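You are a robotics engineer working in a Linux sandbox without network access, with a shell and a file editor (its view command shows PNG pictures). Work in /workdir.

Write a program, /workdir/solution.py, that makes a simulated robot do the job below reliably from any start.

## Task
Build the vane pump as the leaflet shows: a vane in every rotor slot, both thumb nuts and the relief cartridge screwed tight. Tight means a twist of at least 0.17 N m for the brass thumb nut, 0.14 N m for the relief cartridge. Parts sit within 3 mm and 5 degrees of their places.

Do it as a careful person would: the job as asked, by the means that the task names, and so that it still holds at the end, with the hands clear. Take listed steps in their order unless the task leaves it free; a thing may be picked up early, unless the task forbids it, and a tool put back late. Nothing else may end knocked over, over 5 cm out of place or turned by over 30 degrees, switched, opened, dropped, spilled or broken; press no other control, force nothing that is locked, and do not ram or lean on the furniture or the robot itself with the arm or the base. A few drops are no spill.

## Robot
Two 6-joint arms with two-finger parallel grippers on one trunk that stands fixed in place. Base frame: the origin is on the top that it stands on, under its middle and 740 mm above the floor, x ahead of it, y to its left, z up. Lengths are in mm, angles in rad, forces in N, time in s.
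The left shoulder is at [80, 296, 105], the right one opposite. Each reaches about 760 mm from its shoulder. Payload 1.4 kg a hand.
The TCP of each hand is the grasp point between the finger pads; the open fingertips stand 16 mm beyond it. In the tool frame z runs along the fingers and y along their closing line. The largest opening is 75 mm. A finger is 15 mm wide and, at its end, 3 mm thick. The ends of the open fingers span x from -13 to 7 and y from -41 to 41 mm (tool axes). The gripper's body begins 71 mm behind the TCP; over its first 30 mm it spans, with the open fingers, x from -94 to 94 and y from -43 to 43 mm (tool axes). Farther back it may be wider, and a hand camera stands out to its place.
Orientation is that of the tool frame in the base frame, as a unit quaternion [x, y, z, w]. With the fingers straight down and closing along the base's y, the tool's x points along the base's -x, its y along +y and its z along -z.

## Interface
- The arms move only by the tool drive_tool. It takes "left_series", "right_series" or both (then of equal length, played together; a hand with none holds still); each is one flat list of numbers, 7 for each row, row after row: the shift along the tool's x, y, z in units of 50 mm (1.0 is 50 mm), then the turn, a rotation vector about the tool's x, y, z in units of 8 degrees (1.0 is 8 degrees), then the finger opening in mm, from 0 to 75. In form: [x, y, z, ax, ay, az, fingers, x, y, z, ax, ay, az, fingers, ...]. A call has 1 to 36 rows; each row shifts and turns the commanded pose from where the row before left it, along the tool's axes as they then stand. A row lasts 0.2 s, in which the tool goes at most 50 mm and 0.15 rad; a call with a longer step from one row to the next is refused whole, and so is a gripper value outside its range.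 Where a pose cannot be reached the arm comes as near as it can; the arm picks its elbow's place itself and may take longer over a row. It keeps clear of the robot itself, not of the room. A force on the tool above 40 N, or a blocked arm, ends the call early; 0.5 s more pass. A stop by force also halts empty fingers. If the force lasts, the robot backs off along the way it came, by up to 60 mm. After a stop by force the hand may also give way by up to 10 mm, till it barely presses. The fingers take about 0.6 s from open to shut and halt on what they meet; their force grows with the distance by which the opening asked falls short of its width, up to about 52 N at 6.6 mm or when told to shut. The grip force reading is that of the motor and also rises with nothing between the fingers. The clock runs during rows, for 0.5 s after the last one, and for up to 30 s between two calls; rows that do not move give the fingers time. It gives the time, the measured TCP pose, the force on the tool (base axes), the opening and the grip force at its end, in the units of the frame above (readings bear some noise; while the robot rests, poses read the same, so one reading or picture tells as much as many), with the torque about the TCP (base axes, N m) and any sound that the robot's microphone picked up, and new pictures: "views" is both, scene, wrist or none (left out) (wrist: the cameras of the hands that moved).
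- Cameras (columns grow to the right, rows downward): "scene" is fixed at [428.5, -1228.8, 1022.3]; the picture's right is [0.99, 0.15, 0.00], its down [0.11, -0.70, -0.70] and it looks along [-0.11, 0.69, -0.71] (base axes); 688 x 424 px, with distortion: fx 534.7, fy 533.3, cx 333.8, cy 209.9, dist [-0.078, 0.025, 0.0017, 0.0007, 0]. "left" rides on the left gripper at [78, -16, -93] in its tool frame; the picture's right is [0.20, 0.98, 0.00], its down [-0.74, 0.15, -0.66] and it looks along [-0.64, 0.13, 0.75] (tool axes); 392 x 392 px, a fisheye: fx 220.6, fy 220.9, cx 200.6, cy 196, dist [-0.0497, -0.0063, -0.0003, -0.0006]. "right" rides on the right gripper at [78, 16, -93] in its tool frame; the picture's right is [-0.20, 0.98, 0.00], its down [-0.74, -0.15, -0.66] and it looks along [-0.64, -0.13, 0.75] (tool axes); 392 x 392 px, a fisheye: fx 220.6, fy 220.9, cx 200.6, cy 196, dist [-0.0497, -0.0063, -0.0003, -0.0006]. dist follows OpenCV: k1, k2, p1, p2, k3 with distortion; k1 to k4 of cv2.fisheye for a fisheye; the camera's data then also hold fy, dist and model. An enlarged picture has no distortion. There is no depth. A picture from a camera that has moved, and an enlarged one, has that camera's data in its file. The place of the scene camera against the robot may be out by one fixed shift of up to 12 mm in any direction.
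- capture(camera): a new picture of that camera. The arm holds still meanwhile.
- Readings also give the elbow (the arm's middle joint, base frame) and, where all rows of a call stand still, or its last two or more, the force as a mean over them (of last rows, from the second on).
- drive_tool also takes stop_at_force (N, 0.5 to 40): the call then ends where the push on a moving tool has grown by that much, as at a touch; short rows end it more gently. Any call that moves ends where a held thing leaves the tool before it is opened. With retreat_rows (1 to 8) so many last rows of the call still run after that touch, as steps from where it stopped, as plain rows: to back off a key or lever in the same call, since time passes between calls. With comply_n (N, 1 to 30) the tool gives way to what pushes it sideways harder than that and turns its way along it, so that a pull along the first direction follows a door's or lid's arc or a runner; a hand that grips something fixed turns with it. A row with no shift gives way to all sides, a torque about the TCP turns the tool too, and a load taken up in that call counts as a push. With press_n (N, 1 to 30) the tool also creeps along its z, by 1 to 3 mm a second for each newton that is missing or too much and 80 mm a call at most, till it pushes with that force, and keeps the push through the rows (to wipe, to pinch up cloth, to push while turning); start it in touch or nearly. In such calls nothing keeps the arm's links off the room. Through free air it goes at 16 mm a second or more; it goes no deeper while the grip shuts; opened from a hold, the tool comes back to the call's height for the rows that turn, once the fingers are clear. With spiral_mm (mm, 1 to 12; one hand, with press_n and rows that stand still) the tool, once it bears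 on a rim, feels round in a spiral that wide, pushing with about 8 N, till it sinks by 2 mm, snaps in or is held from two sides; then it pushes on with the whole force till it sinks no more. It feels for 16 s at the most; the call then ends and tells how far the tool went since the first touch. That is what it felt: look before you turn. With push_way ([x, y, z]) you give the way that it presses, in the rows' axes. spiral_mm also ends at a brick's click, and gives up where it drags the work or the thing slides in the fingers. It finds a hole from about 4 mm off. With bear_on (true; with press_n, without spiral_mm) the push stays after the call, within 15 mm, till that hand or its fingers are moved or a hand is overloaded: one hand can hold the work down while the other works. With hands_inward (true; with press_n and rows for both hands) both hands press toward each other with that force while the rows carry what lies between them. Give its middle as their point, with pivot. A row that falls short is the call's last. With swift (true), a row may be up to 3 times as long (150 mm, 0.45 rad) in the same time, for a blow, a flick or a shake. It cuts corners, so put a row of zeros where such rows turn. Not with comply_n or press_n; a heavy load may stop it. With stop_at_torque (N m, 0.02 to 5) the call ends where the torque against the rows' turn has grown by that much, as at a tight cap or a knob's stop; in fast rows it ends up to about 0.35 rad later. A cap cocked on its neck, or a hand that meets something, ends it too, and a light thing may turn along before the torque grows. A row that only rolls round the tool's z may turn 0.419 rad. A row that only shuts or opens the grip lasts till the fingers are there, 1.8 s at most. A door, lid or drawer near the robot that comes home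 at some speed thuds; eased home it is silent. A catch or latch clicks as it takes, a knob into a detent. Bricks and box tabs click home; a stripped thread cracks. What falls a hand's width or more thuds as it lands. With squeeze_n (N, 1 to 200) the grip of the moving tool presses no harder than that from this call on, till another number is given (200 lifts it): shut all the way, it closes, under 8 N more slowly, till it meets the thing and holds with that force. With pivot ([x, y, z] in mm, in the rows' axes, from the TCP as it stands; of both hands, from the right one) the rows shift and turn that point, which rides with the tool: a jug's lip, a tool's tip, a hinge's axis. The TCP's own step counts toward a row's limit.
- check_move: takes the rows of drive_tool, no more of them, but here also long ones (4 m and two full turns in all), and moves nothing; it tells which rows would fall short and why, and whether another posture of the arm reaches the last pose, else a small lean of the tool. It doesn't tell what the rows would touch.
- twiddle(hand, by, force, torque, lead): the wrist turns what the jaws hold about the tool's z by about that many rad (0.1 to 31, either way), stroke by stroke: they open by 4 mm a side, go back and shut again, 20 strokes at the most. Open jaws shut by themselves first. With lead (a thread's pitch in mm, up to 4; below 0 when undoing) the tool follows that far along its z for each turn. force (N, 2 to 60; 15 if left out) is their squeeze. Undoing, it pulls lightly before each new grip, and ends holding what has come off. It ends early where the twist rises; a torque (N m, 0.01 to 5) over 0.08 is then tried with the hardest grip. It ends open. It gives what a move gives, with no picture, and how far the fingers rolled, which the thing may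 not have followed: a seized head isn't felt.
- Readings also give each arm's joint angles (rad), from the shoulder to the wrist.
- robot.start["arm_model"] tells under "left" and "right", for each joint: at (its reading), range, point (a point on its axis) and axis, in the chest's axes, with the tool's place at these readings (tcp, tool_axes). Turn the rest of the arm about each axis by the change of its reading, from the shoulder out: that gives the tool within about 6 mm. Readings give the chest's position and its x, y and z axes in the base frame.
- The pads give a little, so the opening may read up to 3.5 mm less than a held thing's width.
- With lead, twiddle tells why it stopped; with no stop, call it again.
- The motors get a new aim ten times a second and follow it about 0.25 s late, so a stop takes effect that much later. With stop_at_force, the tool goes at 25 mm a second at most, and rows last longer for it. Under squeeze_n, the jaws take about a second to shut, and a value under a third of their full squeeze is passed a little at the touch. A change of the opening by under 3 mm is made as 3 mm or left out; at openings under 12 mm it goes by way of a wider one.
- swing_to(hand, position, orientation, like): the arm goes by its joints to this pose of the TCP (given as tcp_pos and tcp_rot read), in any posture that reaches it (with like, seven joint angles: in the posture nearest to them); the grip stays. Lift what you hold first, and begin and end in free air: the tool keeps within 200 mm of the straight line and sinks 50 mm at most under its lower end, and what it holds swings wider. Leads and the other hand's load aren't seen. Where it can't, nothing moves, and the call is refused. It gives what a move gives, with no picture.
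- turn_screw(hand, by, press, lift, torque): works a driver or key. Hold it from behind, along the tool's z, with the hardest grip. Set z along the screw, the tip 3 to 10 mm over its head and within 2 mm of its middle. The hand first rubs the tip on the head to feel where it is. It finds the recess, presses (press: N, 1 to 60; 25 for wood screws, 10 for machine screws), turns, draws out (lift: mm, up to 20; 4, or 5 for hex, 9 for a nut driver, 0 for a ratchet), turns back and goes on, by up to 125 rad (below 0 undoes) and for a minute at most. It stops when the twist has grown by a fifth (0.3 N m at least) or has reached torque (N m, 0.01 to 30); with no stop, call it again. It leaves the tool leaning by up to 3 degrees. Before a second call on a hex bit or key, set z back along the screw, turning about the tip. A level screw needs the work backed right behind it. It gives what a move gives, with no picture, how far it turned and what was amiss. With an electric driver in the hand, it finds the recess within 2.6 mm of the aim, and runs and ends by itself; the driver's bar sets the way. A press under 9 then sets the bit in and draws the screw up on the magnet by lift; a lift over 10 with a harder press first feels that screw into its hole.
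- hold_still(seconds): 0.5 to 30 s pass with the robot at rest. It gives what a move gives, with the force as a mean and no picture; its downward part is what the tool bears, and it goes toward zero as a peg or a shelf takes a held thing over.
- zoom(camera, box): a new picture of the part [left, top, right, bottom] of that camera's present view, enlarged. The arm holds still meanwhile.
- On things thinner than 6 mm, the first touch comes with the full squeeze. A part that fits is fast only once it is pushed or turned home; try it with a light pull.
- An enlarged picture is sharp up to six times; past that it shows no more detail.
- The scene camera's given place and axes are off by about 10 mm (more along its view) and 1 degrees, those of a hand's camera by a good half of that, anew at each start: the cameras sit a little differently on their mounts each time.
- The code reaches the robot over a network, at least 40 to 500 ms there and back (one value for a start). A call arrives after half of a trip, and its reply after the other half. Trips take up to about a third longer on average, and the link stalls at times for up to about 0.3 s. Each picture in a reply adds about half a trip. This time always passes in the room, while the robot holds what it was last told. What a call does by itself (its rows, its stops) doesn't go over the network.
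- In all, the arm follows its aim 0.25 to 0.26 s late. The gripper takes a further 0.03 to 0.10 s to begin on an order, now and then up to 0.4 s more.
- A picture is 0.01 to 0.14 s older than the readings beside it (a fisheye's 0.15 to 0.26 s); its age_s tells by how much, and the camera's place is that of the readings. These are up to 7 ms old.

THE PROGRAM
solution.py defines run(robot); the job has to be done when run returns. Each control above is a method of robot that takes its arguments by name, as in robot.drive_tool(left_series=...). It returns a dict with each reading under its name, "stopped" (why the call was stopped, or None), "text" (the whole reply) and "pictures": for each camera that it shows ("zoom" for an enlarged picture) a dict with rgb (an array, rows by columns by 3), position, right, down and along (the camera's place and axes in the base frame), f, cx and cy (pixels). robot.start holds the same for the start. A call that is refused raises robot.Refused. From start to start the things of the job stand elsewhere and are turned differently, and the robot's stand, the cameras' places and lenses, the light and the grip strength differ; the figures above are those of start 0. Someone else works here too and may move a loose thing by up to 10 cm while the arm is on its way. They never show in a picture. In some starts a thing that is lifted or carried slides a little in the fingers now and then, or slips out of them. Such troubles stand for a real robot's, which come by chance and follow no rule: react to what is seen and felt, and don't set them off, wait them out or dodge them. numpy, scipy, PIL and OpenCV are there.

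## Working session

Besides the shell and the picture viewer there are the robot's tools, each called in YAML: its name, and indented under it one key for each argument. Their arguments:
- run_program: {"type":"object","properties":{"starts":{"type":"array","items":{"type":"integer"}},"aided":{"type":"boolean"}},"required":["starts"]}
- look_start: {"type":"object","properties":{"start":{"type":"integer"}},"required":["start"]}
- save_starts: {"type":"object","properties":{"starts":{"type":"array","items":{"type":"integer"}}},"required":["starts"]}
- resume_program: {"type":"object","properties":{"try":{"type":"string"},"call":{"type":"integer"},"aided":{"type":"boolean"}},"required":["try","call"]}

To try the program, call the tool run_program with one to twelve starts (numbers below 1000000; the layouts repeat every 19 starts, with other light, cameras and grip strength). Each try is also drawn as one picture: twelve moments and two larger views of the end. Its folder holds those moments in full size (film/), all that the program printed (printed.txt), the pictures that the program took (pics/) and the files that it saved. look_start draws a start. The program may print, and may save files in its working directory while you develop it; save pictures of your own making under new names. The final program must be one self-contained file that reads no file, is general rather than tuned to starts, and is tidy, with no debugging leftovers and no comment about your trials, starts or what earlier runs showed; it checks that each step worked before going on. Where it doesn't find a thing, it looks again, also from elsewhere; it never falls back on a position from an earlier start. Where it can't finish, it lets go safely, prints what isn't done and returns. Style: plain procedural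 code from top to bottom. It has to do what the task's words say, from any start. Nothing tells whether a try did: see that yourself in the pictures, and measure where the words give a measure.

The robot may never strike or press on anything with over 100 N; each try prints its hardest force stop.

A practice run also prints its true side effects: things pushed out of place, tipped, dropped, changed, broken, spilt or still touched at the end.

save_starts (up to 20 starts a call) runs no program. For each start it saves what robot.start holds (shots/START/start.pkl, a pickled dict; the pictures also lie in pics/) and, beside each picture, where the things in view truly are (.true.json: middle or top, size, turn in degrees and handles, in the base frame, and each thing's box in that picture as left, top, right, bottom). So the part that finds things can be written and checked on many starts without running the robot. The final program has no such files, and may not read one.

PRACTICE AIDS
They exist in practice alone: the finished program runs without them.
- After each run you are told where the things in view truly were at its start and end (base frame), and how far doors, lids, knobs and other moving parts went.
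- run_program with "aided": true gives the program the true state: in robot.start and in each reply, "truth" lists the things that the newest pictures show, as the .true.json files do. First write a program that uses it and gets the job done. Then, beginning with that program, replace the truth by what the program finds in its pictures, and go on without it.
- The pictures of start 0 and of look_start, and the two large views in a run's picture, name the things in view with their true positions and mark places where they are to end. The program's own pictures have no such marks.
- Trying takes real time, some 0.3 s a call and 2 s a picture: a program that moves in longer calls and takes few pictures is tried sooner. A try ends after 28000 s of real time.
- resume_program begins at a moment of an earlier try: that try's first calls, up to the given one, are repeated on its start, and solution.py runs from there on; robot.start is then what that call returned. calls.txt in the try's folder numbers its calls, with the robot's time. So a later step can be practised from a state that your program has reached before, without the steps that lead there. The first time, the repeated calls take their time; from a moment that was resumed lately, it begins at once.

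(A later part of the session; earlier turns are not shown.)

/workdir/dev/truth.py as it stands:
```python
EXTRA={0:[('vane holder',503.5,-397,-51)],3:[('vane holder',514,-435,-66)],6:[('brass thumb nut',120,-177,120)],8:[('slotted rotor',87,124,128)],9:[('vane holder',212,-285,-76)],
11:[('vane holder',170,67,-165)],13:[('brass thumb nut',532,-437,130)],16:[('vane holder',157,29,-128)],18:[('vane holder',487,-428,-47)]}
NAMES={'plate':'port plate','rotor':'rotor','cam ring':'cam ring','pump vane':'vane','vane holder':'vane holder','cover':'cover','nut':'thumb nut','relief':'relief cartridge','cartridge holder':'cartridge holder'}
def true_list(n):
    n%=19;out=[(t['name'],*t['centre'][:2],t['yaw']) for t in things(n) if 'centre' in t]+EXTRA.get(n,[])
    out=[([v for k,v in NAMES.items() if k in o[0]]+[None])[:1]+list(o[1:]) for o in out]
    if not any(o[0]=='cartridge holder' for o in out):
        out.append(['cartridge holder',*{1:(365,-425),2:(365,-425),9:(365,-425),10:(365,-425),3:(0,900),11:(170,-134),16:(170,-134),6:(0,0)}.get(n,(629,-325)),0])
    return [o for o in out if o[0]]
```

```bash
cd /workdir; cat src/e_plan.py; ls runs | tail -5
```

```text
# ---------------------------------------------------------------- keeping clear of things
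# An arm is taken as a set of balls (x, y, z, radius), and all else as convex solids whose faces
# look along BEARINGS.

BEARINGS = np.vstack([np.c_[circle(cos(a), n), np.full(n, sin(a))]
                      for a, n in ((0, 16), (29.2 * DEG, 8), (60 * DEG, 4), (PI / 2, 1))])
LEVERS = np.array([450, 450, 350, 260, 200, 110])  # how far a rad of each joint moves the hand
MARGIN = 14.
HOVER = 45.
CLUTTER = 30.  # loose things stay below this height
MAST = unmarked(solid((circle(48), 70), (circle(30, x=-60), 700), (circle(30, x=-300), 700), step=99))
FOOT = unmarked(solid((rectangle(76, 204), 3), (circle(42), 60), step=99))


def bounds(points, yaw=0., grow=0.):
    normals = BEARINGS @ rot_z(yaw)[:3, :3].T
    return np.c_[normals, -(points @ normals.T).max(0) - grow]


def level_bounds(z):
    return np.tile([0, 0, 1, -z], (len(BEARINGS), 1))


def balls_between(a, b, radius, n):
    return np.c_[np.linspace(a, b, n), np.full(n, radius)]


def moved_balls(T, balls):
    return np.c_[moved(T, balls[:, :3]), balls[:, 3]]


def ball_gap(a, b):
    return (norm(a[:, None, :3] - b[:, :3], axis=2) - a[:, 3:] - b[:, 3]).min()


def link_balls(arm, frames):
    """Balls for the base and upper arm (the first seven), the forearm and the wrist."""
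    shoulder, elbow, pitch, yaw = (F[:3, 3] + share * (arm.foot - arm.base)
                                   for F, share in zip(frames[1:], (1, 0.5, 0, 0)))
    return np.vstack([[*arm.foot[:2], 85, 50], balls_between(shoulder, elbow, 46, 6),
                      balls_between(elbow, pitch, 52, 6), balls_between(pitch, yaw, 45, 2)])


def hand_balls(arm, opening, load=None):
    """Balls in the tool frame for the hand's body (the first 17), the fingers at this opening and a load's points."""
    rows = [[x, y, -76, 20] for x in (-74, -53, -32, -11) for y in (-27, 0, 27)]
    rows += [[-48, 0, -112, 40], [-44, 0, -152, 38], [15, 0, -106, 20], [50, 0, -102, 20], [*arm.mount[:3, 3], 24]]
    finger = [[x, y, -55, 8] for x in np.linspace(-88, 0, 9) for y in (7, 19)] + [[-66, 11, -46, 8]]
    for z in (14.8, 11, 6, 0, -7, -14, -22, -32, -43):
        front, pad, outer, back = (np.interp(-z, -FINGER[:, 0], column) for column in FINGER.T[1:])
        for s in np.linspace(0, 1, int((front - back) / (4.5 + (16 - z) / 8)) + 2):
            r = max(1.2, (outer - pad) / 2 * (1 - 0.3 * s))
            finger.append([front - r / 2 + s * (back - front + r), pad + r, z, r])
    rows += [[x, side * (opening / 2 + y), z, r] for (x, y, z, r), side in product(finger, (-1, 1))]
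    return np.vstack([rows] + ([] if load is None else [np.c_[load, np.zeros(len(load))]]))


def bulk_points(kind):
    """Points that fill the bulk of a thing."""
    corners = corners_of(kind.shape)
    ticks = [np.linspace(a, b, int((b - a) / 13) + 2) for a, b in zip(corners.min(0), corners.max(0))]
    points = np.array(list(product(*ticks)))
    points[:, :2] *= kind.radius / norm(points[:, :2], axis=1, keepdims=True).clip(kind.radius)
    return points


def trunk():
    return [MAST] + [placed(shift(*arm.foot[:2]), FOOT) for arm in world.arms]


def room_for(arm, opening=None, but=(), floor=CLUTTER):
    """What the arm has to keep clear of, apart from the things in but."""
    solids = [level_bounds(floor)] + [bounds(corners_of(part)) for part in trunk()]
    for thing in world.things:
        if thing not in but and thing.in_hand is None:
            solids += [bounds(moved(thing.T, corners), yaw_of(thing.T), thing.doubt) for corners in thing.kind.blocks]
    other = other_arm(arm)
    frames = link_poses(other, true_joints(other))
    load = None if arm.held in (None, *but) else moved(arm.held.in_hand, bulk_points(arm.held.kind))
    return Record(planes=np.vstack(solids).astype(np.float32).T,
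                  hand=hand_balls(arm, arm.width if opening is None else opening, load),
                  other=np.r_[link_balls(other, frames), moved_balls(frames[6], hand_balls(other, other.width)[:17]),
                              [[*moved(frames[6], (-15, y, -20)), 42] for y in (-30, 30)]])


def solid_gaps(balls, room):
    balls = balls.astype(np.float32)
    depth = (balls[:, :3] @ room.planes[:3] + room.planes[3]).reshape(len(balls), -1, len(BEARINGS)).max(2)
    return (depth - balls[:, 3:]).min(0)


def gaps(arm, q, room, first=2):
    """How far the arm at q, from its ball number first on, is from each solid of the room, the other arm and itself."""
    frames = link_poses(arm, q)
    links, hand = link_balls(arm, frames), moved_balls(frames[6], room.hand)
    balls = np.r_[links[first:], hand]
    return np.r_[solid_gaps(balls, room), ball_gap(balls, room.other) - 40, ball_gap(hand, links[:6]) - 5]


def distance(a, b):
    return norm((a - b) * LEVERS)


def failures_near(arm, q):
    return sum(distance(q, bad) < 40 for bad in arm.failures)


def way_is_free(arm, a, b, room, ends):
    """Whether the straight way between joint angles keeps the margin, or gains it near the ends."""
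    n = int(distance(a, b) / 14) + 2
    for k in sorted(range(n), key=lambda k: -(k & -k)):
        q = a + (b - a) * k / (n - 1)
        need = np.min([gap - 1.5 + 0.15 * max(distance(q, end) - 45, 0) for end, gap in ends], axis=0)
        if (gaps(arm, q, room) < need.clip(None, MARGIN)).any():
            return False
    return True


def bearing_of(arm, point):
    return np.arctan2(point[1] - arm.base[1], point[0] - arm.base[0])


def leant(arm, T, lean):
    """The tool's pose T, leant so that the fingers point away from the arm's base."""
    outward = shift(*T[:3, 3]) @ rot_z(bearing_of(arm, T[:3, 3]))
    return outward @ rot_y(-lean) @ inv(outward) @ T


def leaning(arm, T, otherwise):
    """The joint angles that put the tool at T, leaning it outward where they must."""
    postures = (joints_for(arm, leant(arm, T, lean)) for lean in np.arange(0, 0.9, 0.05))
    return next((q for q in postures if slack(arm, q) > 0), otherwise)


def raised(arm, q, height):
    return leaning(arm, shift(0, 0, height) @ tool_pose(arm, q), q)


def backed(arm, T, rise=0.):
    """The joint angles for the tool to hover over T."""
    return leaning(arm, shift(0, 0, rise) @ T @ shift(0, 0, -HOVER), joints_for(arm, T))


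def permitted(arm, T, opening):
    """Whether the robot, which keeps clear of itself, lets the tool come down to T and move about there."""
    q = joints_for(arm, T)
    low, high = (p - joint_errors(arm, p) for p in (q, raised(arm, q, 60)))
    stops = [arm.aim, np.r_[0, high[1:]], high]
    poses = [tool_pose(arm, p) for a, b in zip(stops, stops[1:]) for p in np.linspace(a, b, 10, endpoint=False)]
    tests = [tool_pose(arm, p + [swing, 0, 0, 0, 0, 0])
             for p in (high, (high + low) / 2, low) for swing in (0.035, -0.035)]
    tests += [shift(x, y) @ tool_pose(arm, low) for x, y in circle(10, 6)]
    rows = [row_between(A, B, opening) for A, B in zip(poses + tests, poses[1:] + tests)]
    text = world.robot.check_move(**{arm.name + '_series': sum(rows, [])})['text']
    short = text.split('(')[0].replace(',', ' ').split()
    return not any(str(len(rows) - k) in short for k in range(len(tests)))


def tucked(swing, roll=0.):
    return np.array([swing, -0.42, 1.82, 1.42, 0, roll])


def route(arm, goal, start=None):
    """Joint angles by way of which the arm gets to the goal, or None."""
    start = true_joints(arm) if start is None else start
    room = room_for(arm)
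    ends = [(q, gaps(arm, q, room)) for q in (start, goal)]
    stops = [[q, *(raised(arm, q, h) for h in (25, 55, 100)), tucked(q[0], q[5]), tucked(q[0])] for q in (start, goal)]
    lift = max(tool_pose(arm, q)[2, 3] for q in (start, goal))
    for q, own in zip((start, goal), stops):
        own += [raised(arm, q, lift + h - tool_pose(arm, q)[2, 3]) for h in (0, 25)]
    chance = np.random.default_rng(0)
    known = {}

    def free(a, b):
        key = a.tobytes() + b.tobytes()
        if key not in known:
            known[key] = way_is_free(arm, a, b, room, ends)
        return known[key]

    for _ in range(4):
        ways = [[start, a, b, goal] for a, b in product(*stops)]
        for way in sorted(ways, key=lambda way: sum(map(distance, way, way[1:]))):
            if free(*way[:2]) and free(*way[2:]) and free(*way[1:3]):
                return [b for a, b in zip(way, way[1:]) if distance(a, b) > 0.5]
        for own in stops:
            guesses = [own[chance.integers(len(own))] + chance.normal(0, [0.3, 0.3, 0.3, 0.3, 0.15, 0.6])
                       for _ in range(10)]
            own += [q for q in guesses if slack(arm, q) > 0]
    return None


# ---------------------------------------------------------------- moving
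# The joints trail their command by their friction, so the command is put ahead by that much.

def load_droop(arm, q):
    """How far the weight of the held thing pulls the joints from their command."""
    if arm.held is None:
        return 0
    frames = link_poses(arm, q)
    return joint_torques(frames, frames[6][:3, 3], -arm.held.kind.weight * UP, 5) / STIFFNESS


def follow(arm, path, grip=None, **options):
    """Moves through a list of true joint angles, a row for each."""
    aims, last = [], true_joints(arm)
    for q in path:
        arm.heading = np.where(abs(q - last) > 3e-4, np.sign(q - last), arm.heading)
        lead = arm.bias + arm.heading * (arm.friction + BACKLASH)
        aims.append(q - joint_errors(arm, q) - load_droop(arm, q) + lead)
        last = q
    return send(arm, aims, grip, **options)


def sweep(arm, way, grip):
    """Moves through the joint angles of a way, easing in and out of each leg. Tells whether all went as commanded."""
    path, anchored = [true_joints(arm)], arm.anchored
    for q in way:
        leg = q - path[-1]
        n = int(max(distance(path[-1], q) / 42, abs(leg).max() / 0.12)) + 2
        path += [path[-1] + leg * sin(PI / 2 * (k + 1) / (n + 1)) ** 2 / sin(PI / 2 * n / (n + 1)) ** 2
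                 for k in range(n)]
    if fell_short(follow(arm, path[1:] + path[-1:], grip)):
        return False
    if anchored and abs(arm.read - arm.aim - load_droop(arm, path[-1])).max() < 0.06:
        return True
    anchor(arm)
    return False


def travel(arm, goal, grip=None):
    """Moves through free air to the true joint angles goal, and learns how the joints trail."""
    for _ in range(3):
        start = true_joints(arm)
        way = None if np.isnan(goal[0]) else route(arm, goal)
        if way is None:
            raise Trouble('the %s arm finds no free way' % arm.name)
        if sweep(arm, way, grip):
            last_leg = goal - [start, start, *way][-2]
            short = (goal - true_joints(arm)).clip(-0.012, 0.012) * (abs(last_leg) > 0.04)
            arm.bias = arm.bias + 0.12 * short
            arm.friction = (arm.friction + 0.06 * short * arm.heading).clip(0.6 * FRICTION, 1.5 * FRICTION)
            return
    arm.failures.append(goal)
    raise Trouble('the %s arm fell short' % arm.name)


def line(arm, T, step=10., grip=None, start=None, **options):
    """Moves the tool straight to T, by so many mm a row."""
    start = hand_pose(arm) if start is None else start
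    d = twist(inv(start) @ T)
    n = int(max(norm(d[:3]), 80 * norm(d[3:])) / step) + 1
    path = [joints_for(arm, blend(start, T, k / n)) for k in range(1, n + 1)]
    if np.isnan(path).any():
        raise Trouble('a place is beyond the reach of the %s arm' % arm.name)
    return follow(arm, path + path[-1:], grip, **options)


def nudge(arm, step, boost=0., rows=2):
    """Moves some joints by small true angles and leaves the others slack."""
    heading = np.sign(step)
    arm.heading = np.where(heading, heading, arm.heading)
    lead = heading * (arm.friction * (1 + boost) + BACKLASH) - arm.play * abs(heading)
    rest = arm.read + arm.bias - load_droop(arm, arm.read)
    return send(arm, [rest + lead + step * min(k + 1, rows - 1) / (rows - 1) for k in range(rows)])


JOINT_SETS = [np.flatnonzero(used) for used in product((0, 1), repeat=6) if 0 < sum(used) < 6]


def settle(arm, goal, point, tolerance, tries=10):
    """Nudges the joints till a point of the tool is where it would be at the true angles goal.

    tolerance is how far it may be off sideways and in height (mm), in tilt and in turn (rad).
    Returns the miss that is left, in tolerances.
    """
    frames = link_poses(arm, goal)
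    axes = np.array([F[:3, k] for F, k in zip(frames, AXES)])
    levers = moved(frames[6], point) - [F[:3, 3] for F in frames[:6]]
    J = np.r_[np.cross(axes, levers).T, axes.T] / np.repeat(tolerance, (2, 1, 2, 1))[:, None]
    boost = np.zeros(6)
    for k in range(tries):
        before = true_joints(arm)
        miss = J @ (goal - before)
        if norm(miss) < 1 + (k / tries) ** 2:
            break
        if norm(miss) > 25:
            raise Trouble('the %s hand is far from where it was sent' % arm.name)
        plans = [(joints, np.linalg.lstsq(J[:, joints], miss, rcond=None)[0]) for joints in JOINT_SETS]
        joints, angles = min(plans, key=lambda p: norm(J[:, p[0]] @ p[1] - miss) ** 2 + norm(J[:, p[0]] * 0.0012) ** 2
                             + (p[1] @ p[1]) * 300)
        step = np.zeros(6)
        step[joints] = angles
        nudge(arm, step, boost * (np.sign(step) == arm.heading))
        boost = np.where((true_joints(arm) - before) * step < 0.3 * step ** 2, boost + 0.2, 0)
    return norm(J @ (goal - true_joints(arm)))


def set_grip(arm, opening, **options):
    return send(arm, [arm.aim], opening, **options)
045_start182
045_start198
046_start1
047_start168
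047_start180
```

```bash
cd /workdir; grep -n -E "over vane|pressed vane|pulled vane|slid|TROUBLE|SHORT|STEP|relay|ANCHOR" runs/047_start180/log.txt | cut -c1-220 | tail -90
```

```text
2:   0.0 STEP 0 ready_arms []
4:  20.3 STEP 1 look_round []
85: 248.2 STEP 2 stack ['port plate', 44.0]
105: 314.3 STEP 3 stack ['rotor', 52.0]
129: 370.5 STEP 4 stack ['cam ring', 52.0]
152: 432.1 STEP 5 fit_vane [1]
173: 512.7 STEP 6 fit_vane [2]
196: 576.4 STEP 7 fit_vane [3]
216: 632.8 STEP 8 fit_vane [4]
241: 704.6 over vane -0.07961029988324579 [-0.68  0.17 27.79]
242: 707.2 pressed vane [ 1.08 -0.08 23.82] [-4.6, -4.5, 3.1]
243: 709.6 pulled vane [ 3.43  0.35 23.5 ] [0.1, -1.6, 3.9]
246: 711.6 slid 17.144439241561592 15.843433456919872
248: 711.6 STEP 9 fit_vane [5]
267: 774.8 over vane -1.0 [-3.52 -0.13 26.65]
268: 777.4 pressed vane [-3.62  0.38 22.81] [-2.7, -2.8, 5.2]
269: 779.8 pulled vane [ 1.5   0.54 23.06] [-4.3, -2.0, 5.6]
272: 781.9 slid 17.493473249882257 14.290998630293837
274: 781.9 STEP 10 fit_vane [6]
299: 862.7 over vane -1.0 [ 2.76  0.07 27.46]
300: 865.2 pressed vane [ 3.39  0.71 23.62] [-4.7, -3.1, 4.4]
301: 867.6 pulled vane [ 2.84  0.88 23.19] [-1.9, -0.9, 7.0]
304: 869.7 slid 17.704556081476262 18.204328001949495
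308: 881.3 over vane -1.0 [ 2.73 -0.05 27.33]
309: 883.9 pressed vane [ 2.74 -0.04 23.44] [-4.3, -2.7, 5.7]
310: 886.3 pulled vane [ 0.96  0.19 22.89] [-2.5, -4.5, 6.1]
313: 888.4 slid 18.204556081476202 18.204197018567367
317: 910.7 over vane -1.0 [ 2.59  0.23 27.71]
318: 912.3 pressed vane [ 2.66 -0.06 23.48] [-3.7, -2.3, 4.6]
319: 914.8 pulled vane [ 0.48  0.44 23.03] [-1.2, -1.0, 8.3]
322: 916.8 slid 18.204556081476234 18.104064104169538
326: 930.3 over vane -1.0 [ 2.46  0.03 26.86]
327: 931.9 pressed vane [ 2.45  0.26 23.44] [-3.0, -1.8, 5.4]
328: 934.4 pulled vane [ 0.13  0.55 22.97] [-0.8, -2.9, 8.9]
331: 936.6 slid 18.104556081476197 18.10741045544502
333: 936.6 STEP 11 fit_vane [7]
356: 994.8 STEP 12 fit_vane [8]
357:1004.7 relay vane right tilt 19.99999999999997 4 [ 0.04  0.08  2.2   1.21 -0.07  0.19] [ 230.24 -258.85    3.97]
376:1071.6 relay vane right tilt 10.000000000000028 4 [0.2  0.05 2.16 1.15 0.   0.05] [ 221.59 -220.66    3.34]
381:1123.2 SHORT right [ 1.03 -1.36  2.8   0.75 -0.54 -0.67] [-144.51  -39.52  102.45   26.11   39.59  207.82] ["right hand out of reach, approached as far as the arm can: row 29 (row 29: the arm would meet the robot's b
382:1126.7 SHORT right [ 1.02 -1.36  2.8   0.75 -0.53 -0.65] [-139.3   -36.94  102.08   25.99   35.42  191.67] ["right hand out of reach, approached as far as the arm can: row 1 (row 1: the arm would meet the robot's bod
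383:1130.2 SHORT right [ 1.01 -1.37  2.8   0.75 -0.53 -0.64] [-129.    -29.03  101.53   27.72   32.18  184.47] ["right hand out of reach, approached as far as the arm can: row 1 (row 1: the arm would meet the robot's bod
384:1132.6 TROUBLE the right arm fell short
385:1132.6     travel:247 < carry_over:180 < set_down:245 < relay:134 < fetch:157 < fit_part:252 < fit_part:9 < fit_vane:337 < attempt:49
386:1137.3 TROUBLE there is no place to put the vane down
388:1142.1 TROUBLE there is no place to put the vane down
390:1146.9 TROUBLE there is no place to put the vane down
412:    note('TROUBLE', trouble)
```

```bash
cd /workdir; grep -n -E "over vane|pressed vane|pulled vane|slid|TROUBLE|SHORT|STEP|relay|ANCHOR" runs/047_start168/log.txt | cut -c1-200 | tail -90; ls -la --time-style=full-iso runs/047_start168 runs/047_start180 | head -30
```

```text
235: 624.3 pulled vane [-0.08  1.84 23.48] [-2.5, 0.3, 5.2]
238: 626.3 slid 17.72457911278849 18.1245539078524
242: 642.9 over vane 0.1006653059818469 [-0.14  0.12 26.84]
243: 644.3 pressed vane [ 0.03  0.72 24.39] [-4.3, 3.0, 4.8]
244: 646.5 pulled vane [-1.09  1.37 24.01] [-3.5, 0.3, 6.4]
247: 648.4 slid 18.124579112788524 17.92456645304005
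251: 662.8 over vane 0.12248122808513351 [ 0.75  0.24 27.68]
252: 664.2 pressed vane [ 0.47  0.55 23.95] [-5.2, 1.0, 4.7]
253: 666.4 pulled vane [-2.67  1.44 23.23] [-5.8, 0.6, 4.4]
256: 668.2 slid 17.92457911278848 15.724568230243833
258: 668.2 STEP 7 fit_vane [3]
283: 740.4 over vane 0.21227522916986677 [ 0.8   0.05 26.88]
284: 741.8 pressed vane [ 0.38  0.8  23.69] [-3.2, 2.3, 6.4]
285: 744.0 pulled vane [-0.12  0.57 23.51] [-3.4, 0.8, 6.4]
288: 745.8 slid 19.5498133981557 19.349742412570528
292: 760.3 over vane 0.20076701548832118 [ 0.17  0.35 26.48]
293: 761.7 pressed vane [-0.09  0.83 24.11] [-3.9, 2.1, 4.4]
294: 763.9 pulled vane [-1.37  1.25 23.82] [-2.5, 1.3, 7.4]
297: 765.9 slid 19.349813398155707 19.54976010896363
301: 775.5 over vane 0.1626696057089605 [ 0.58 -0.01 27.54]
302: 777.5 pressed vane [ 0.31  0.43 24.35] [-4.7, 1.6, 5.5]
303: 779.7 pulled vane [-1.96  0.03 24.23] [-5.0, 1.2, 5.7]
306: 781.6 slid 19.549813398155617 18.64854011647533
310: 792.5 over vane 0.15126302498218727 [ 0.31  0.15 26.43]
311: 794.4 pressed vane [ 0.08  0.55 24.11] [-3.6, 1.7, 5.9]
312: 796.6 pulled vane [-1.82  0.98 23.98] [-4.6, 1.0, 7.9]
315: 798.5 slid 18.649813398155654 18.84839081933932
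317: 798.5 STEP 8 fit_vane [4]
339: 858.0 over vane 0.5419964428442479 [ 1.58 -0.07 26.01]
340: 859.4 pressed vane [ 1.37 -0.35 24.08] [-4.6, 1.5, 7.0]
341: 861.7 pulled vane [ 0.63 -0.46 24.32] [-5.7, 1.6, 6.8]
344: 863.5 slid 16.783836168366072 16.283651982352602
346: 863.5 STEP 9 fit_vane [5]
371: 928.3 over vane 0.1710938275689459 [ 0.56 -0.15 27.01]
372: 929.7 pressed vane [ 0.04  0.03 23.25] [-4.5, 2.1, 5.6]
373: 931.9 pulled vane [-0.24  0.12 23.48] [-1.0, 0.8, 6.8]
376: 933.9 slid 18.412775946750287 18.912656899245494
380: 948.2 over vane 0.10393360927813688 [ 0.28 -0.08 27.56]
381: 949.6 pressed vane [ 0.31 -0.12 24.71] [-3.6, 0.6, 7.0]
382: 951.8 pulled vane [-0.33 -0.1  24.87] [-2.3, -0.6, 8.2]
385: 953.6 slid 18.912775946750287 17.512547470669077
389: 971.8 over vane -0.0181030737306152 [-0.16  0.28 27.86]
390: 973.2 pressed vane [-0.67  0.42 23.79] [-4.5, 1.5, 6.0]
391: 975.4 pulled vane [-2.09  0.87 23.63] [-7.0, 1.0, 6.1]
394: 977.0 slid 17.512775946750367 17.112307644301424
398: 989.4 over vane -0.18806520936661933 [ 0.38 -0.19 27.01]
399: 991.4 pressed vane [-0.08 -0.03 24.25] [-3.7, 0.7, 5.1]
400: 993.6 pulled vane [-0.87  0.22 24.18] [-4.4, 1.0, 7.7]
403: 995.2 slid 17.112775946750332 17.11230866779738
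405: 995.2 STEP 10 fit_vane [6]
424:1043.5 over vane 1.0 [-3.09  0.13 25.37]
425:1045.5 pressed vane [-3.44  0.24 24.16] [-6.7, 2.0, 4.7]
426:1047.7 pulled vane [-3.06  0.13 24.25] [-3.4, 1.3, 4.6]
429:1049.7 slid 19.062259149192073 18.26333823163755
433:1066.2 over vane 1.0 [-2.61  0.1  27.62]
434:1067.6 pressed vane [-2.51  0.06 23.73] [-3.7, 0.8, 4.0]
435:1069.8 pulled vane [-0.36 -0.43 23.67] [-3.0, 1.7, 3.5]
438:1071.8 slid 18.262259149192005 17.06219840631202
442:1085.8 over vane 1.0 [-3.17  0.02 27.56]
443:1087.8 pressed vane [-2.87 -0.08 23.96] [-3.6, 0.7, 4.0]
444:1090.0 pulled vane [ 2.09 -0.29 24.53] [-3.5, 1.3, 3.2]
447:1091.8 slid 17.062259149192016 18.663418360566524
451:1110.3 over vane 1.0 [-3.57  0.34 27.35]
452:1111.7 pressed vane [-3.71  0.37 23.85] [-3.4, 2.1, 5.3]
453:1113.9 pulled vane [ 1.85  0.37 23.69] [-2.3, 0.8, 3.0]
456:1115.5 slid 18.662259149191925 14.66296420798173
458:1115.5 STEP 11 fit_vane [7]
483:1168.6 over vane -1.0 [ 2.98  0.13 27.11]
484:1170.0 pressed vane [ 4.03 -0.28 23.56] [-4.3, 1.4, 4.2]
485:1172.2 pulled vane [ 2.59 -0.32 23.43] [-4.7, 2.7, 4.6]
488:1174.3 slid 19.75370430847081 20.253680018220333
492:1184.0 over vane -1.0 [ 2.92 -0.05 27.21]
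493:1185.9 pressed vane [ 3.72 -0.78 24.02] [-6.1, 2.3, 4.6]
494:1188.1 pulled vane [ 2.3  -0.36 23.15] [-0.3, 0.9, 6.8]
497:1189.9 slid 20.253704308470734 19.9551407244043
501:1205.3 over vane -1.0 [ 3.1  -0.11 27.44]
502:1206.7 pressed vane [ 3.4  -0.45 24.28] [-1.8, 0.1, 4.5]
503:1208.9 pulled vane [ 0.21 -0.18 23.44] [-1.6, 1.4, 5.3]
506:1210.9 slid 19.95370430847076 19.55432133236291
510:1222.9 over vane -1.0 [ 3.08  0.26 28.19]
511:1224.3 pressed vane [ 3.61  0.35 23.65] [-3.7, 0.8, 3.4]
512:1226.5 pulled vane [ 0.7   0.23 23.23] [-1.6, 2.4, 6.9]
515:1228.5 slid 19.553704308470678 19.65362166690771
517:1228.5 STEP 12 fit_vane [8]
519:1255.3 relay vane right tilt 10.000000000000028 11 [ 1.44  0.14  2.02  0.84 -0.1  -0.54] [210.11  61.22   3.84]
558:1355.6 over vane 1.0 [-3.28 -0.   27.75]
559:1357.6 pressed vane [-3.69 -0.17 24.1 ] [-3.8, 1.0, 4.7]
560:1359.8 pulled vane [-2.86 -0.41 24.24] [-2.9, 0.5, 3.7]
563:1361.7 slid 17.215803818494944 15.716484913874659
565:1361.7 STEP 13 withdraw []
runs/047_start168:
total 90116
drwxr-xr-x   4 agent agent     4096 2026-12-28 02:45:30.024542165 +0000 .
drwxr-xr-x 163 agent agent     4096 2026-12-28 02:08:03.092643072 +0000 ..
-rw-r--r--   1 agent agent    28305 1970-01-01 00:00:00.000000000 +0000 calls.txt
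-rw-r--r--   1 agent agent  1807830 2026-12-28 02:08:01.898384978 +0000 ck_s0.pkl
-rw-r--r--   1 agent agent  1806377 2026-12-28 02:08:19.973691282 +0000 ck_s1.pkl
-rw-r--r--   1 agent agent  1815489 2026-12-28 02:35:00.696653018 +0000 ck_s10.pkl
-rw-r--r--   1 agent agent  1815485 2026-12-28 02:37:56.049502191 +0000 ck_s11.pkl
-rw-r--r--   1 agent agent  1815564 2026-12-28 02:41:22.814082003 +0000 ck_s12.pkl
-rw-r--r--   1 agent agent  1815890 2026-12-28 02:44:31.296544802 +0000 ck_s13.pkl
-rw-r--r--   1 agent agent  1809923 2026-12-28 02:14:09.889747647 +0000 ck_s2.pkl
-rw-r--r--   1 agent agent  1810406 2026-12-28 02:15:50.114694604 +0000 ck_s3.pkl
-rw-r--r--   1 agent agent  1810804 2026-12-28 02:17:38.462956298 +0000 ck_s4.pkl
-rw-r--r--   1 agent agent  1811376 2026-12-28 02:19:26.513113108 +0000 ck_s5.pkl
-rw-r--r--   1 agent agent  1814829 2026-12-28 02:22:37.779148008 +0000 ck_s6.pkl
-rw-r--r--   1 agent agent  1814989 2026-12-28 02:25:30.701836075 +0000 ck_s7.pkl
-rw-r--r--   1 agent agent  1815161 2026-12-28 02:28:42.342142281 +0000 ck_s8.pkl
-rw-r--r--   1 agent agent  1815332 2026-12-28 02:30:33.147177451 +0000 ck_s9.pkl
-rw-r--r--   1 agent agent   385345 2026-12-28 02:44:39.784544421 +0000 data.pkl
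drwxr-xr-x   2 agent agent     4096 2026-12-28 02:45:29.904542170 +0000 film
-rw-r--r--   1 agent agent  1462031 1970-01-01 00:00:00.000000000 +0000 film.png
-rw-r--r--   1 agent agent 64874015 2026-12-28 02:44:31.292544803 +0000 keep.pkl
-rw-r--r--   1 agent agent    42644 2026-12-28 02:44:39.761697606 +0000 log.txt
drwxr-xr-x   2 agent agent    24576 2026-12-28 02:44:31.282847421 +0000 pics
-rw-r--r--   1 agent agent      165 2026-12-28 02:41:22.808553267 +0000 printed.txt
-rw-r--r--   1 agent agent      562 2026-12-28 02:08:00.703492476 +0000 solution.py

runs/047_start180:
total 81504
```

```bash
cd /workdir; sed -n 355,384p runs/047_start180/log.txt | cut -c1-420; echo; for r in runs/045_start*; do echo $r $(stat -c %y $r/ck_s0.pkl 2>/dev/null| cut -c12-19) $(stat -c %y $r/log.txt | cut -c12-19) $(tail -n 400 $r/log.txt | grep STEP | tail -1 | cut -c1-40); done; cat dev/t21.py
```

```text
 994.8 CHECKPOINT s12 call 740
 994.8 STEP 12 fit_vane [8]
1004.7 relay vane right tilt 19.99999999999997 4 [ 0.04  0.08  2.2   1.21 -0.07  0.19] [ 230.24 -258.85    3.97]
1027.7 #232 vane holder r f737 score 0.55 len 2048 [-0.43  1.18  0.32 -0.04  0.22 -0.17]
1032.0 #233 vane holder r f621 score 0.57 len 2380 [-0.24 -0.98 -0.19  0.18  0.   -0.05]
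1036.7 picked vane [-0.95 -0.55 -0.06  0.   -0.   -0.  ] width 2.6 59.8
1040.0 #234 held vane r f1462 score 0.37 len 386 [-0.19  0.01 -0.22  0.03 -0.02  0.  ]
1042.5 #235 held vane r f1462 score 0.39 len 354 [-0.05 -0.   -0.34 -0.1  -0.05  0.02]
1042.5 #236 vane holder r f366 score 0.55 len 2223 [-0.14 -0.23 -0.22  0.01 -0.25  0.4 ]
1045.8 lined miss 0.6 [-0.09 -0.03 10.63 -0.    0.01 -0.  ] moved 31.0
1045.8 #237 held vane r f1462 score 0.37 len 339 [ 0.2  -0.11 -3.16 -0.1  -0.61 -0.01]
1045.8 #238 vane holder r f328 score 0.56 len 2170 [ 0.14 -0.32  0.07  0.08  0.08 -0.16]
1048.4 lined miss 1.0 [-0.04 -0.09  9.9  -0.01  0.01  0.  ] moved 6.9
1048.4 #239 held vane r f1462 score 0.39 len 355 [ 0.15 -0.01 -0.43 -0.05 -0.54 -0.  ]
1048.4 #240 vane holder r f332 score 0.56 len 2156 [-0.28 -0.98 -0.56 -0.14 -0.08  0.22]
1052.4 lined miss 0.8 [ 0.24 -0.05 11.72 -0.01  0.01 -0.  ] moved 5.4
1052.4 #241 held vane r f1462 score 0.30 len 406 [-0.06 -0.03 -2.95 -0.04  0.29 -0.02]
1052.4 #242 vane holder r f336 score 0.55 len 2189 [-0.04  0.47 -0.    0.04  0.05 -0.12]
1061.7 lined miss 0.8 [ 0.14 -0.15 11.16 -0.01  0.02  0.  ] moved 4.8
1063.4 dipped [ 5.64 -0.34  1.67 -0.01 -0.04  0.  ] entry 8 [-2.7, -1.0, 0.4]
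1063.4 set down [ 4.71 -0.09  1.02 -0.01 -0.04  0.01]
1071.6 relay vane right tilt 10.000000000000028 4 [0.2  0.05 2.16 1.15 0.   0.05] [ 221.59 -220.66    3.34]
1099.7 #243 vane holder r f744 score 0.51 len 2094 [ 0.27  1.41  0.92  0.21  0.09 -0.19]
1103.8 #244 vane holder r f626 score 0.48 len 1906 [ 0.33 -0.99 -0.25  0.08  0.   -0.05]
1111.0 picked vane [ 1.16  0.05  0.12 -0.    0.01 -0.  ] width 2.9 60.0
1114.3 #245 held vane r f1462 score 0.37 len 516 [  6.47  -0.44  10.75  -0.54 -66.35   0.79]
1123.2 SHORT right [ 1.03 -1.36  2.8   0.75 -0.54 -0.67] [-144.51  -39.52  102.45   26.11   39.59  207.82] ["right hand out of reach, approached as far as the arm can: row 29 (row 29: the arm would meet the robot's body; short by 13.0 mm and 0.052 rad)"]
1126.7 SHORT right [ 1.02 -1.36  2.8   0.75 -0.53 -0.65] [-139.3   -36.94  102.08   25.99   35.42  191.67] ["right hand out of reach, approached as far as the arm can: row 1 (row 1: the arm would meet the robot's body; short by 8.0 mm and 0.035 rad)"]
1130.2 SHORT right [ 1.01 -1.37  2.8   0.75 -0.53 -0.64] [-129.    -29.03  101.53   27.72   32.18  184.47] ["right hand out of reach, approached as far as the arm can: row 1 (row 1: the arm would meet the robot's body; short by 8.0 mm and 0.035 rad)"]
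1132.6 TROUBLE the right arm fell short

runs/045_start167 00:37:05 01:31:07 1828.6 STEP 17 withdraw []
runs/045_start168 00:36:59 01:18:42 1222.8 STEP 8 withdraw []
runs/045_start169 00:37:03 00:59:50 1004.7 STEP 3 withdraw []
runs/045_start170 00:37:33 01:24:38 1638.7 STEP 17 withdraw []
runs/045_start171 00:37:32 01:29:11 1732.0 STEP 17 withdraw []
runs/045_start173 00:37:02 01:29:57 1766.3 STEP 17 withdraw []
runs/045_start174 00:36:32 01:27:15 1703.5 STEP 17 withdraw []
runs/045_start179 00:37:28 01:24:34 1595.3 STEP 17 withdraw []
runs/045_start180 00:36:31 01:40:58 2204.2 STEP 17 withdraw []
runs/045_start181 00:36:32 01:25:53 1611.9 STEP 17 withdraw []
runs/045_start182 00:37:31 01:33:22 1982.9 STEP 17 withdraw []
runs/045_start198 00:36:31 01:53:09 2573.1 STEP 17 withdraw []
exec(open('/workdir/dev/dv.py').read())
exec(open('/workdir/dev/truth.py').read())
PL=pickle.load(open('/workdir/dev/pl.pkl','rb'))
PL[7]=(pose((322,-180,0),(0,0,-45*DEG)),pose((523,-108,0),(0,0,-36*DEG)))
PL[16]=PL[11]
FITS=pickle.load(open('/workdir/dev/fits.pkl','rb'))
def tl(G): return round(180-tilt_of(G)/DEG)
KN={k.name:k for k,*_ in SOUGHT}
def setup(n):
    st=pickle.load(open(f'/workdir/shots/{n}/start.pkl','rb'))
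    world.robot=Record(check_move=lambda **k:{'text':'every row is in reach'});world.things=[];world.belief=np.zeros(21);world.arms=[new_arm('left',1,st),new_arm('right',-1,st)];take_reading(st)
    b=np.r_[0,0,0,USUAL_ERRORS,USUAL_ERRORS]
    for k,x in FITS.items():
        if int(k.split('start')[1])%19==n: b[(slice(3,12) if n in (11,16) else slice(12,21))]=x[3:12]
    believe(b,np.eye(21))
    for a in world.arms: a.read=a.aim=tucked(a.side*.5);a.play*=0
    P=levelled(PL[n][0]);world.pump=new_thing(PUMP,P,0);world.leaflet=new_thing(LEAFLET,levelled(PL[n][1]),10)
    world.main,world.helper=sorted(world.arms,key=lambda a:norm(a.base-P[:3,3]))
    for name,x,y,yaw in true_list(n):
        if name=='vane': continue
        k=KN[name];T=pose((x,y,k.rest),(0,0,yaw*DEG))
        if k is LYING_CARTRIDGE: T=T@rot_z(PI)@shift(12)
        t=new_thing(k,T,1)
        if k is HOLDER:
            for S in IN_POCKET:
                v=new_thing(VANE,T@S,0);v.holder,v.seat=t,S
def go(thing,holder,seats,out):
    arm=world.main
    seats=[S@inv(thing.kind.turned) for S in seats]
    onward=onward_grasps(thing,holder,seats)
    c=next(takes(arm,thing,thing.T,onward),None);nm=thing.kind.name.split()[-1][:4]
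    if c is None:
        for ms in (False,True):
            r=min(filter(None,[plan_relay(m,thing,onward,ms) for m in world.arms]),key=lambda p:p.price,default=None)
            if r: break
        if r is None: out.append(nm+':NONE%s'%thing.T[:2,3]);thing.fitted=True;return
        c=next(takes(arm,thing,r.put.seat,onward))
        out.append('%s:%s%s%d>%d'%(nm,r.mover.name[0].upper(),'*w%d*'%r.put.width if ms else '',tl(r.put.G),tl(c.G)))
    else: out.append('%s:%d'%(nm if thing.kind is not VANE else 'v',tl(c.G)))
    S=inv(holder.T)@c.seat@thing.kind.turned
    thing.kind=thing.kind.upright or thing.kind
    thing.T=holder.T@S;thing.fitted=True;thing.doubt=0;thing.holder=holder;thing.seat=S
    if thing.kind.tight:
        try: out[-1]+='(%.1f)'%np.ptp(stroke_yaws(arm,thing))
        except Trouble: out[-1]+='(NOROOM)'
if __name__=='__main__':
  for n in ([int(a) for a in sys.argv[1:]] or sorted(PL)):
    setup(n);t0=time.time();out=[];pump=world.pump
    for k,h in ((PLATE,BODY_TOP),(ROTOR,PLATE_TOP),(RING,PLATE_TOP)):
        go(loose(k)[0],pump,[shift(0,0,h)@rot_z(a) for a in np.arange(0,6,k.period)],out)
    rotor=things_of(ROTOR)[0]
    while loose(VANE):
        vanes=loose(VANE);slots=[[S,S@rot_z(PI)] for S in IN_SLOT if not any(v.holder is rotor and norm((v.seat-S)[:2,3])<5 for v in fitted(VANE))]
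        onward=[onward_grasps(vanes[0],rotor,s) for s in slots]
        best=[[next(takes(world.main,v,v.T,g),None) for g in onward] for v in vanes]
        prices=np.array([[t.price if t else 99 for t in row] for row in best])
        i,j=min(zip(*linear_sum_assignment(prices)),key=lambda p:prices[p])
        go(vanes[i],rotor,slots[j],out)
    go(loose(COVER)[0],pump,[shift(0,0,RING_TOP)@rot_z(a) for a in (0,PI)],out)
    for x,t in zip((-40,40),loose(NUT)): go(t,pump,[shift(x,0,COVER_TOP)@rot_z(a*PI/6) for a in range(12)],out)
    go(loose(CARTRIDGE)[0],pump,[shift(PORT_X,0,PORT_FOOT)@rot_z(a*PI/8) for a in range(16)],out)
    print(n,' '.join(out),'%.0fs'%(time.time()-t0),flush=True)
```

```bash
cd /workdir; cat > /tmp/st.py <<'E'
import re,glob
import numpy as np
rows=[]
for f in sorted(glob.glob('runs/04[357]_start*/log.txt')+glob.glob('runs/03[38]_start*/log.txt')):
    for l in open(f,errors='ignore'):
        if re.match(r'\s*[\d.]+ (plan|relay) ',l):
            for m in re.findall(r'\[([^\]]*)\]',l):
                v=[float(x) for x in m.split()]
                if len(v)==6: rows.append((v[1],v[2],f[5:18],l.strip()[:130]))
        if re.match(r'\s*[\d.]+ SHORT',l): print(f[5:18],l.strip()[:230])
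rows.sort()
for r in rows[:14]: print(r)
print(len(rows), sum('relay' in r[3] for r in rows))
E
python /tmp/st.py
```

```text
038_start140/ 597.4 SHORT right [ 1.41  0.82  1.04  1.24 -0.03 -0.9 ] [  8.55  18.57  26.26 -36.61  -7.84 -12.61] ["right hand out of reach, approached as far as the arm can: row 2 (row 2: the arm would meet the robot's body; short by 13.0 mm a
038_start140/ 599.6 SHORT right [ 1.41  0.82  1.04  1.25 -0.03 -0.9 ] [  1.62  32.26   0.05 -30.23 -12.96  19.31] ["right hand out of reach, approached as far as the arm can: row 1 (row 1: the arm would meet the robot's body; short by 15.0 mm a
038_start140/ 601.5 SHORT right [ 1.41  0.82  1.04  1.25 -0.03 -0.9 ] [  1.62  35.73  -0.19 -31.85 -14.88  21.55] ["right hand out of reach, approached as far as the arm can: row 1 (row 1: the arm would meet the robot's body; short by 17.0 mm a
038_start140/ 603.3 SHORT right [ 1.41  0.82  1.04  1.25 -0.03 -0.9 ] [  1.77  38.77   0.16 -34.48 -16.79  23.79] ["right hand out of reach, approached as far as the arm can: row 1 (row 1: the arm would meet the robot's body; short by 19.0 mm a
038_start140/ 605.2 SHORT right [ 1.41  0.82  1.04  1.25 -0.03 -0.9 ] [  1.62  42.42  -0.19 -35.86 -18.71  26.05] ["right hand out of reach, approached as far as the arm can: row 1 (row 1: the arm would meet the robot's body; short by 20.0 mm a
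038_start140/ 607.0 SHORT right [ 1.41  0.82  1.04  1.25 -0.03 -0.9 ] [  1.12  45.9    0.2  -37.95 -18.61  28.79] ["right hand out of reach, approached as far as the arm can: row 1 (row 1: the arm would meet the robot's body; short by 23.0 mm a
038_start140/ 608.9 SHORT right [ 1.41  0.82  1.04  1.25 -0.03 -0.9 ] [  1.62  49.64  -0.19 -39.49  -0.42  32.35] ["right hand out of reach, approached as far as the arm can: row 1 (row 1: the arm would meet the robot's body; short by 22.0 mm a
038_start140/ 610.7 SHORT right [ 1.41  0.82  1.04  1.25 -0.03 -0.9 ] [  1.62  53.82  -0.19 -40.81  -0.42  34.45] ["right hand out of reach, approached as far as the arm can: row 1 (row 1: the arm would meet the robot's body; short by 25.0 mm a
038_start140/ 612.6 SHORT right [ 1.41  0.82  1.04  1.25 -0.03 -0.9 ] [  1.64  57.67  -0.83 -42.42  -0.42  36.67] ["right hand out of reach, approached as far as the arm can: row 1 (row 1: the arm would meet the robot's body; short by 26.0 mm a
038_start140/ 614.4 SHORT right [ 1.41  0.82  1.04  1.25 -0.03 -0.9 ] [  1.62  60.86  -0.19 -44.45  -0.42  38.89] ["right hand out of reach, approached as far as the arm can: row 1 (row 1: the arm would meet the robot's body; short by 27.0 mm a
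038_start140/ 616.3 SHORT right [ 1.41  0.82  1.04  1.25 -0.03 -0.9 ] [  1.62  64.35  -0.19 -46.29  -0.42  40.99] ["right hand out of reach, approached as far as the arm can: row 1 (row 1: the arm would meet the robot's body; short by 28.0 mm a
043_start152/ 725.0 SHORT left [-1.18 -0.21  2.38  1.13  0.08 -0.55] [  26.91   40.53   96.51 -116.91   15.44  -29.56] ["left hand out of reach, approached as far as the arm can: row 1 (row 1: the arm would meet the robot's body; short by 6.0 m
043_start152/ 778.0 SHORT left [-1.06 -0.42  2.35  1.23 -0.02 -0.68] [ -0.28  16.44  67.89 -76.44  -6.73 -12.07] ["left hand out of reach, approached as far as the arm can: row 34 (row 34: the arm would meet the robot's body; short by 4.0 mm an
043_start152/ 782.2 SHORT left [-1.05 -0.43  2.42  1.15 -0.01 -0.68] [ -18.37   59.94   66.98 -102.83   16.7    24.06] ["left hand out of reach, approached as far as the arm can: row 1 (row 1: the arm would meet the robot's body; short by 10.0 
043_start152/ 784.2 SHORT left [-1.05 -0.43  2.42  1.15 -0.01 -0.68] [ -18.4    84.77  134.45 -191.59   16.7    24.08] ["left hand out of reach, approached as far as the arm can: row 1 (row 1: the arm would meet the robot's body; short by 31.0 
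045_start171/ 692.6 SHORT left [-1.04 -0.37  2.45  1.09 -0.01 -0.7 ] [ -2.07  11.52  30.03 -39.32  13.48   0.33] ["left hand out of reach, approached as far as the arm can: row 2 (row 2: the arm would meet the robot's body; short by 4.0 mm and 
045_start171/ 695.2 SHORT left [-1.04 -0.37  2.45  1.08 -0.01 -0.7 ] [ -17.11   41.57   96.2  -128.77   15.5    30.86] ["left hand out of reach, approached as far as the arm can: row 1 (row 1: the arm would meet the robot's body; short by 9.0 m
047_start180/ 1123.2 SHORT right [ 1.03 -1.36  2.8   0.75 -0.54 -0.67] [-144.51  -39.52  102.45   26.11   39.59  207.82] ["right hand out of reach, approached as far as the arm can: row 29 (row 29: the arm would meet the robot's body; short by 
047_start180/ 1126.7 SHORT right [ 1.02 -1.36  2.8   0.75 -0.53 -0.65] [-139.3   -36.94  102.08   25.99   35.42  191.67] ["right hand out of reach, approached as far as the arm can: row 1 (row 1: the arm would meet the robot's body; short by 8.
047_start180/ 1130.2 SHORT right [ 1.01 -1.37  2.8   0.75 -0.53 -0.64] [-129.    -29.03  101.53   27.72   32.18  184.47] ["right hand out of reach, approached as far as the arm can: row 1 (row 1: the arm would meet the robot's body; short by 8.
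(-0.71, 2.75, '038_start134/', '1416.8 plan relief cartridge tilt 35.0 [ 0.35  0.68  1.57  1.37 -0.43  0.74] [ 0.72 -0.71  2.75  0.17 -0.26 -0.2 ]')
(-0.69, 2.77, '043_start153/', '2066.1 plan relief cartridge tilt 35.0 [ 0.35  0.68  1.58  1.35 -0.43  0.73] [ 0.71 -0.69  2.77  0.13 -0.25 -0.2 ]')
(-0.65, 2.69, '033_start112/', '1568.0 plan relief cartridge tilt 35.00000000000003 [ 0.84 -0.65  2.69  0.72 -0.48 -0.86] [-0.36  0.59  1.8   1.23  0.87 -0.98]')
(-0.48, 2.67, '043_start163/', '1643.4 relay relief cartridge right tilt 19.99999999999997 26 [ 2.29 -0.48  2.67  0.8  -0.33  2.  ] [335.5  -18.12  13.  ]')
(-0.47, 2.68, '033_start106/', '1427.3 relay relief cartridge right tilt 19.99999999999997 26 [ 2.31 -0.47  2.68  0.78 -0.33  1.99] [337.45 -19.84  12.09]')
(-0.46, 2.68, '038_start144/', '1605.2 relay relief cartridge right tilt 19.99999999999997 26 [ 2.3  -0.46  2.68  0.78 -0.33  1.99] [276.05 -60.35  12.09]')
(-0.43, 2.49, '038_start135/', '596.8 plan vane tilt 0.0 [-1.31 -0.43  2.49  1.07 -0.02 -1.26] [ 0.44  0.2   1.76  1.19  0.01 -0.43]')
(-0.43, 2.49, '045_start173/', '524.4 plan vane tilt 0.0 [-1.32 -0.43  2.49  1.07 -0.02 -1.26] [ 0.43  0.19  1.76  1.2   0.01 -0.44]')
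(-0.42, 2.49, '043_start154/', '540.6 plan vane tilt 0.0 [-1.32 -0.42  2.49  1.07 -0.02 -1.26] [ 0.48  0.09  1.87  1.19  0.   -0.49]')
(-0.42, 2.62, '033_start113/', '1426.9 plan relief cartridge tilt 35.0 [-1.07  0.63  1.63  1.34  0.45 -0.79] [ 0.   -0.42  2.62  0.01  0.31  0.22]')
(-0.4, 2.64, '038_start151/', '1442.4 plan relief cartridge tilt 35.0 [-1.07  0.63  1.65  1.3   0.46 -0.8 ] [-0.   -0.4   2.64 -0.02  0.32  0.23]')
(-0.4, 2.64, '045_start170/', '1397.9 plan relief cartridge tilt 35.0 [ 0.86  0.66  1.59  1.35  0.44 -0.76] [ 0.   -0.4   2.64 -0.02  0.31  0.23]')
(-0.39, 2.52, '043_start152/', '763.4 relay cover left tilt 0.0 60 [-1.06 -0.39  2.52  1.02 -0.01 -0.71] [164.63 -19.31   0.  ]')
(-0.39, 2.62, '045_start167/', '1564.5 plan relief cartridge tilt 35.0 [-0.71  0.65  1.61  1.35  0.44 -0.77] [ 0.31 -0.39  2.62 -0.05  0.05  0.03]')
1588 94
```

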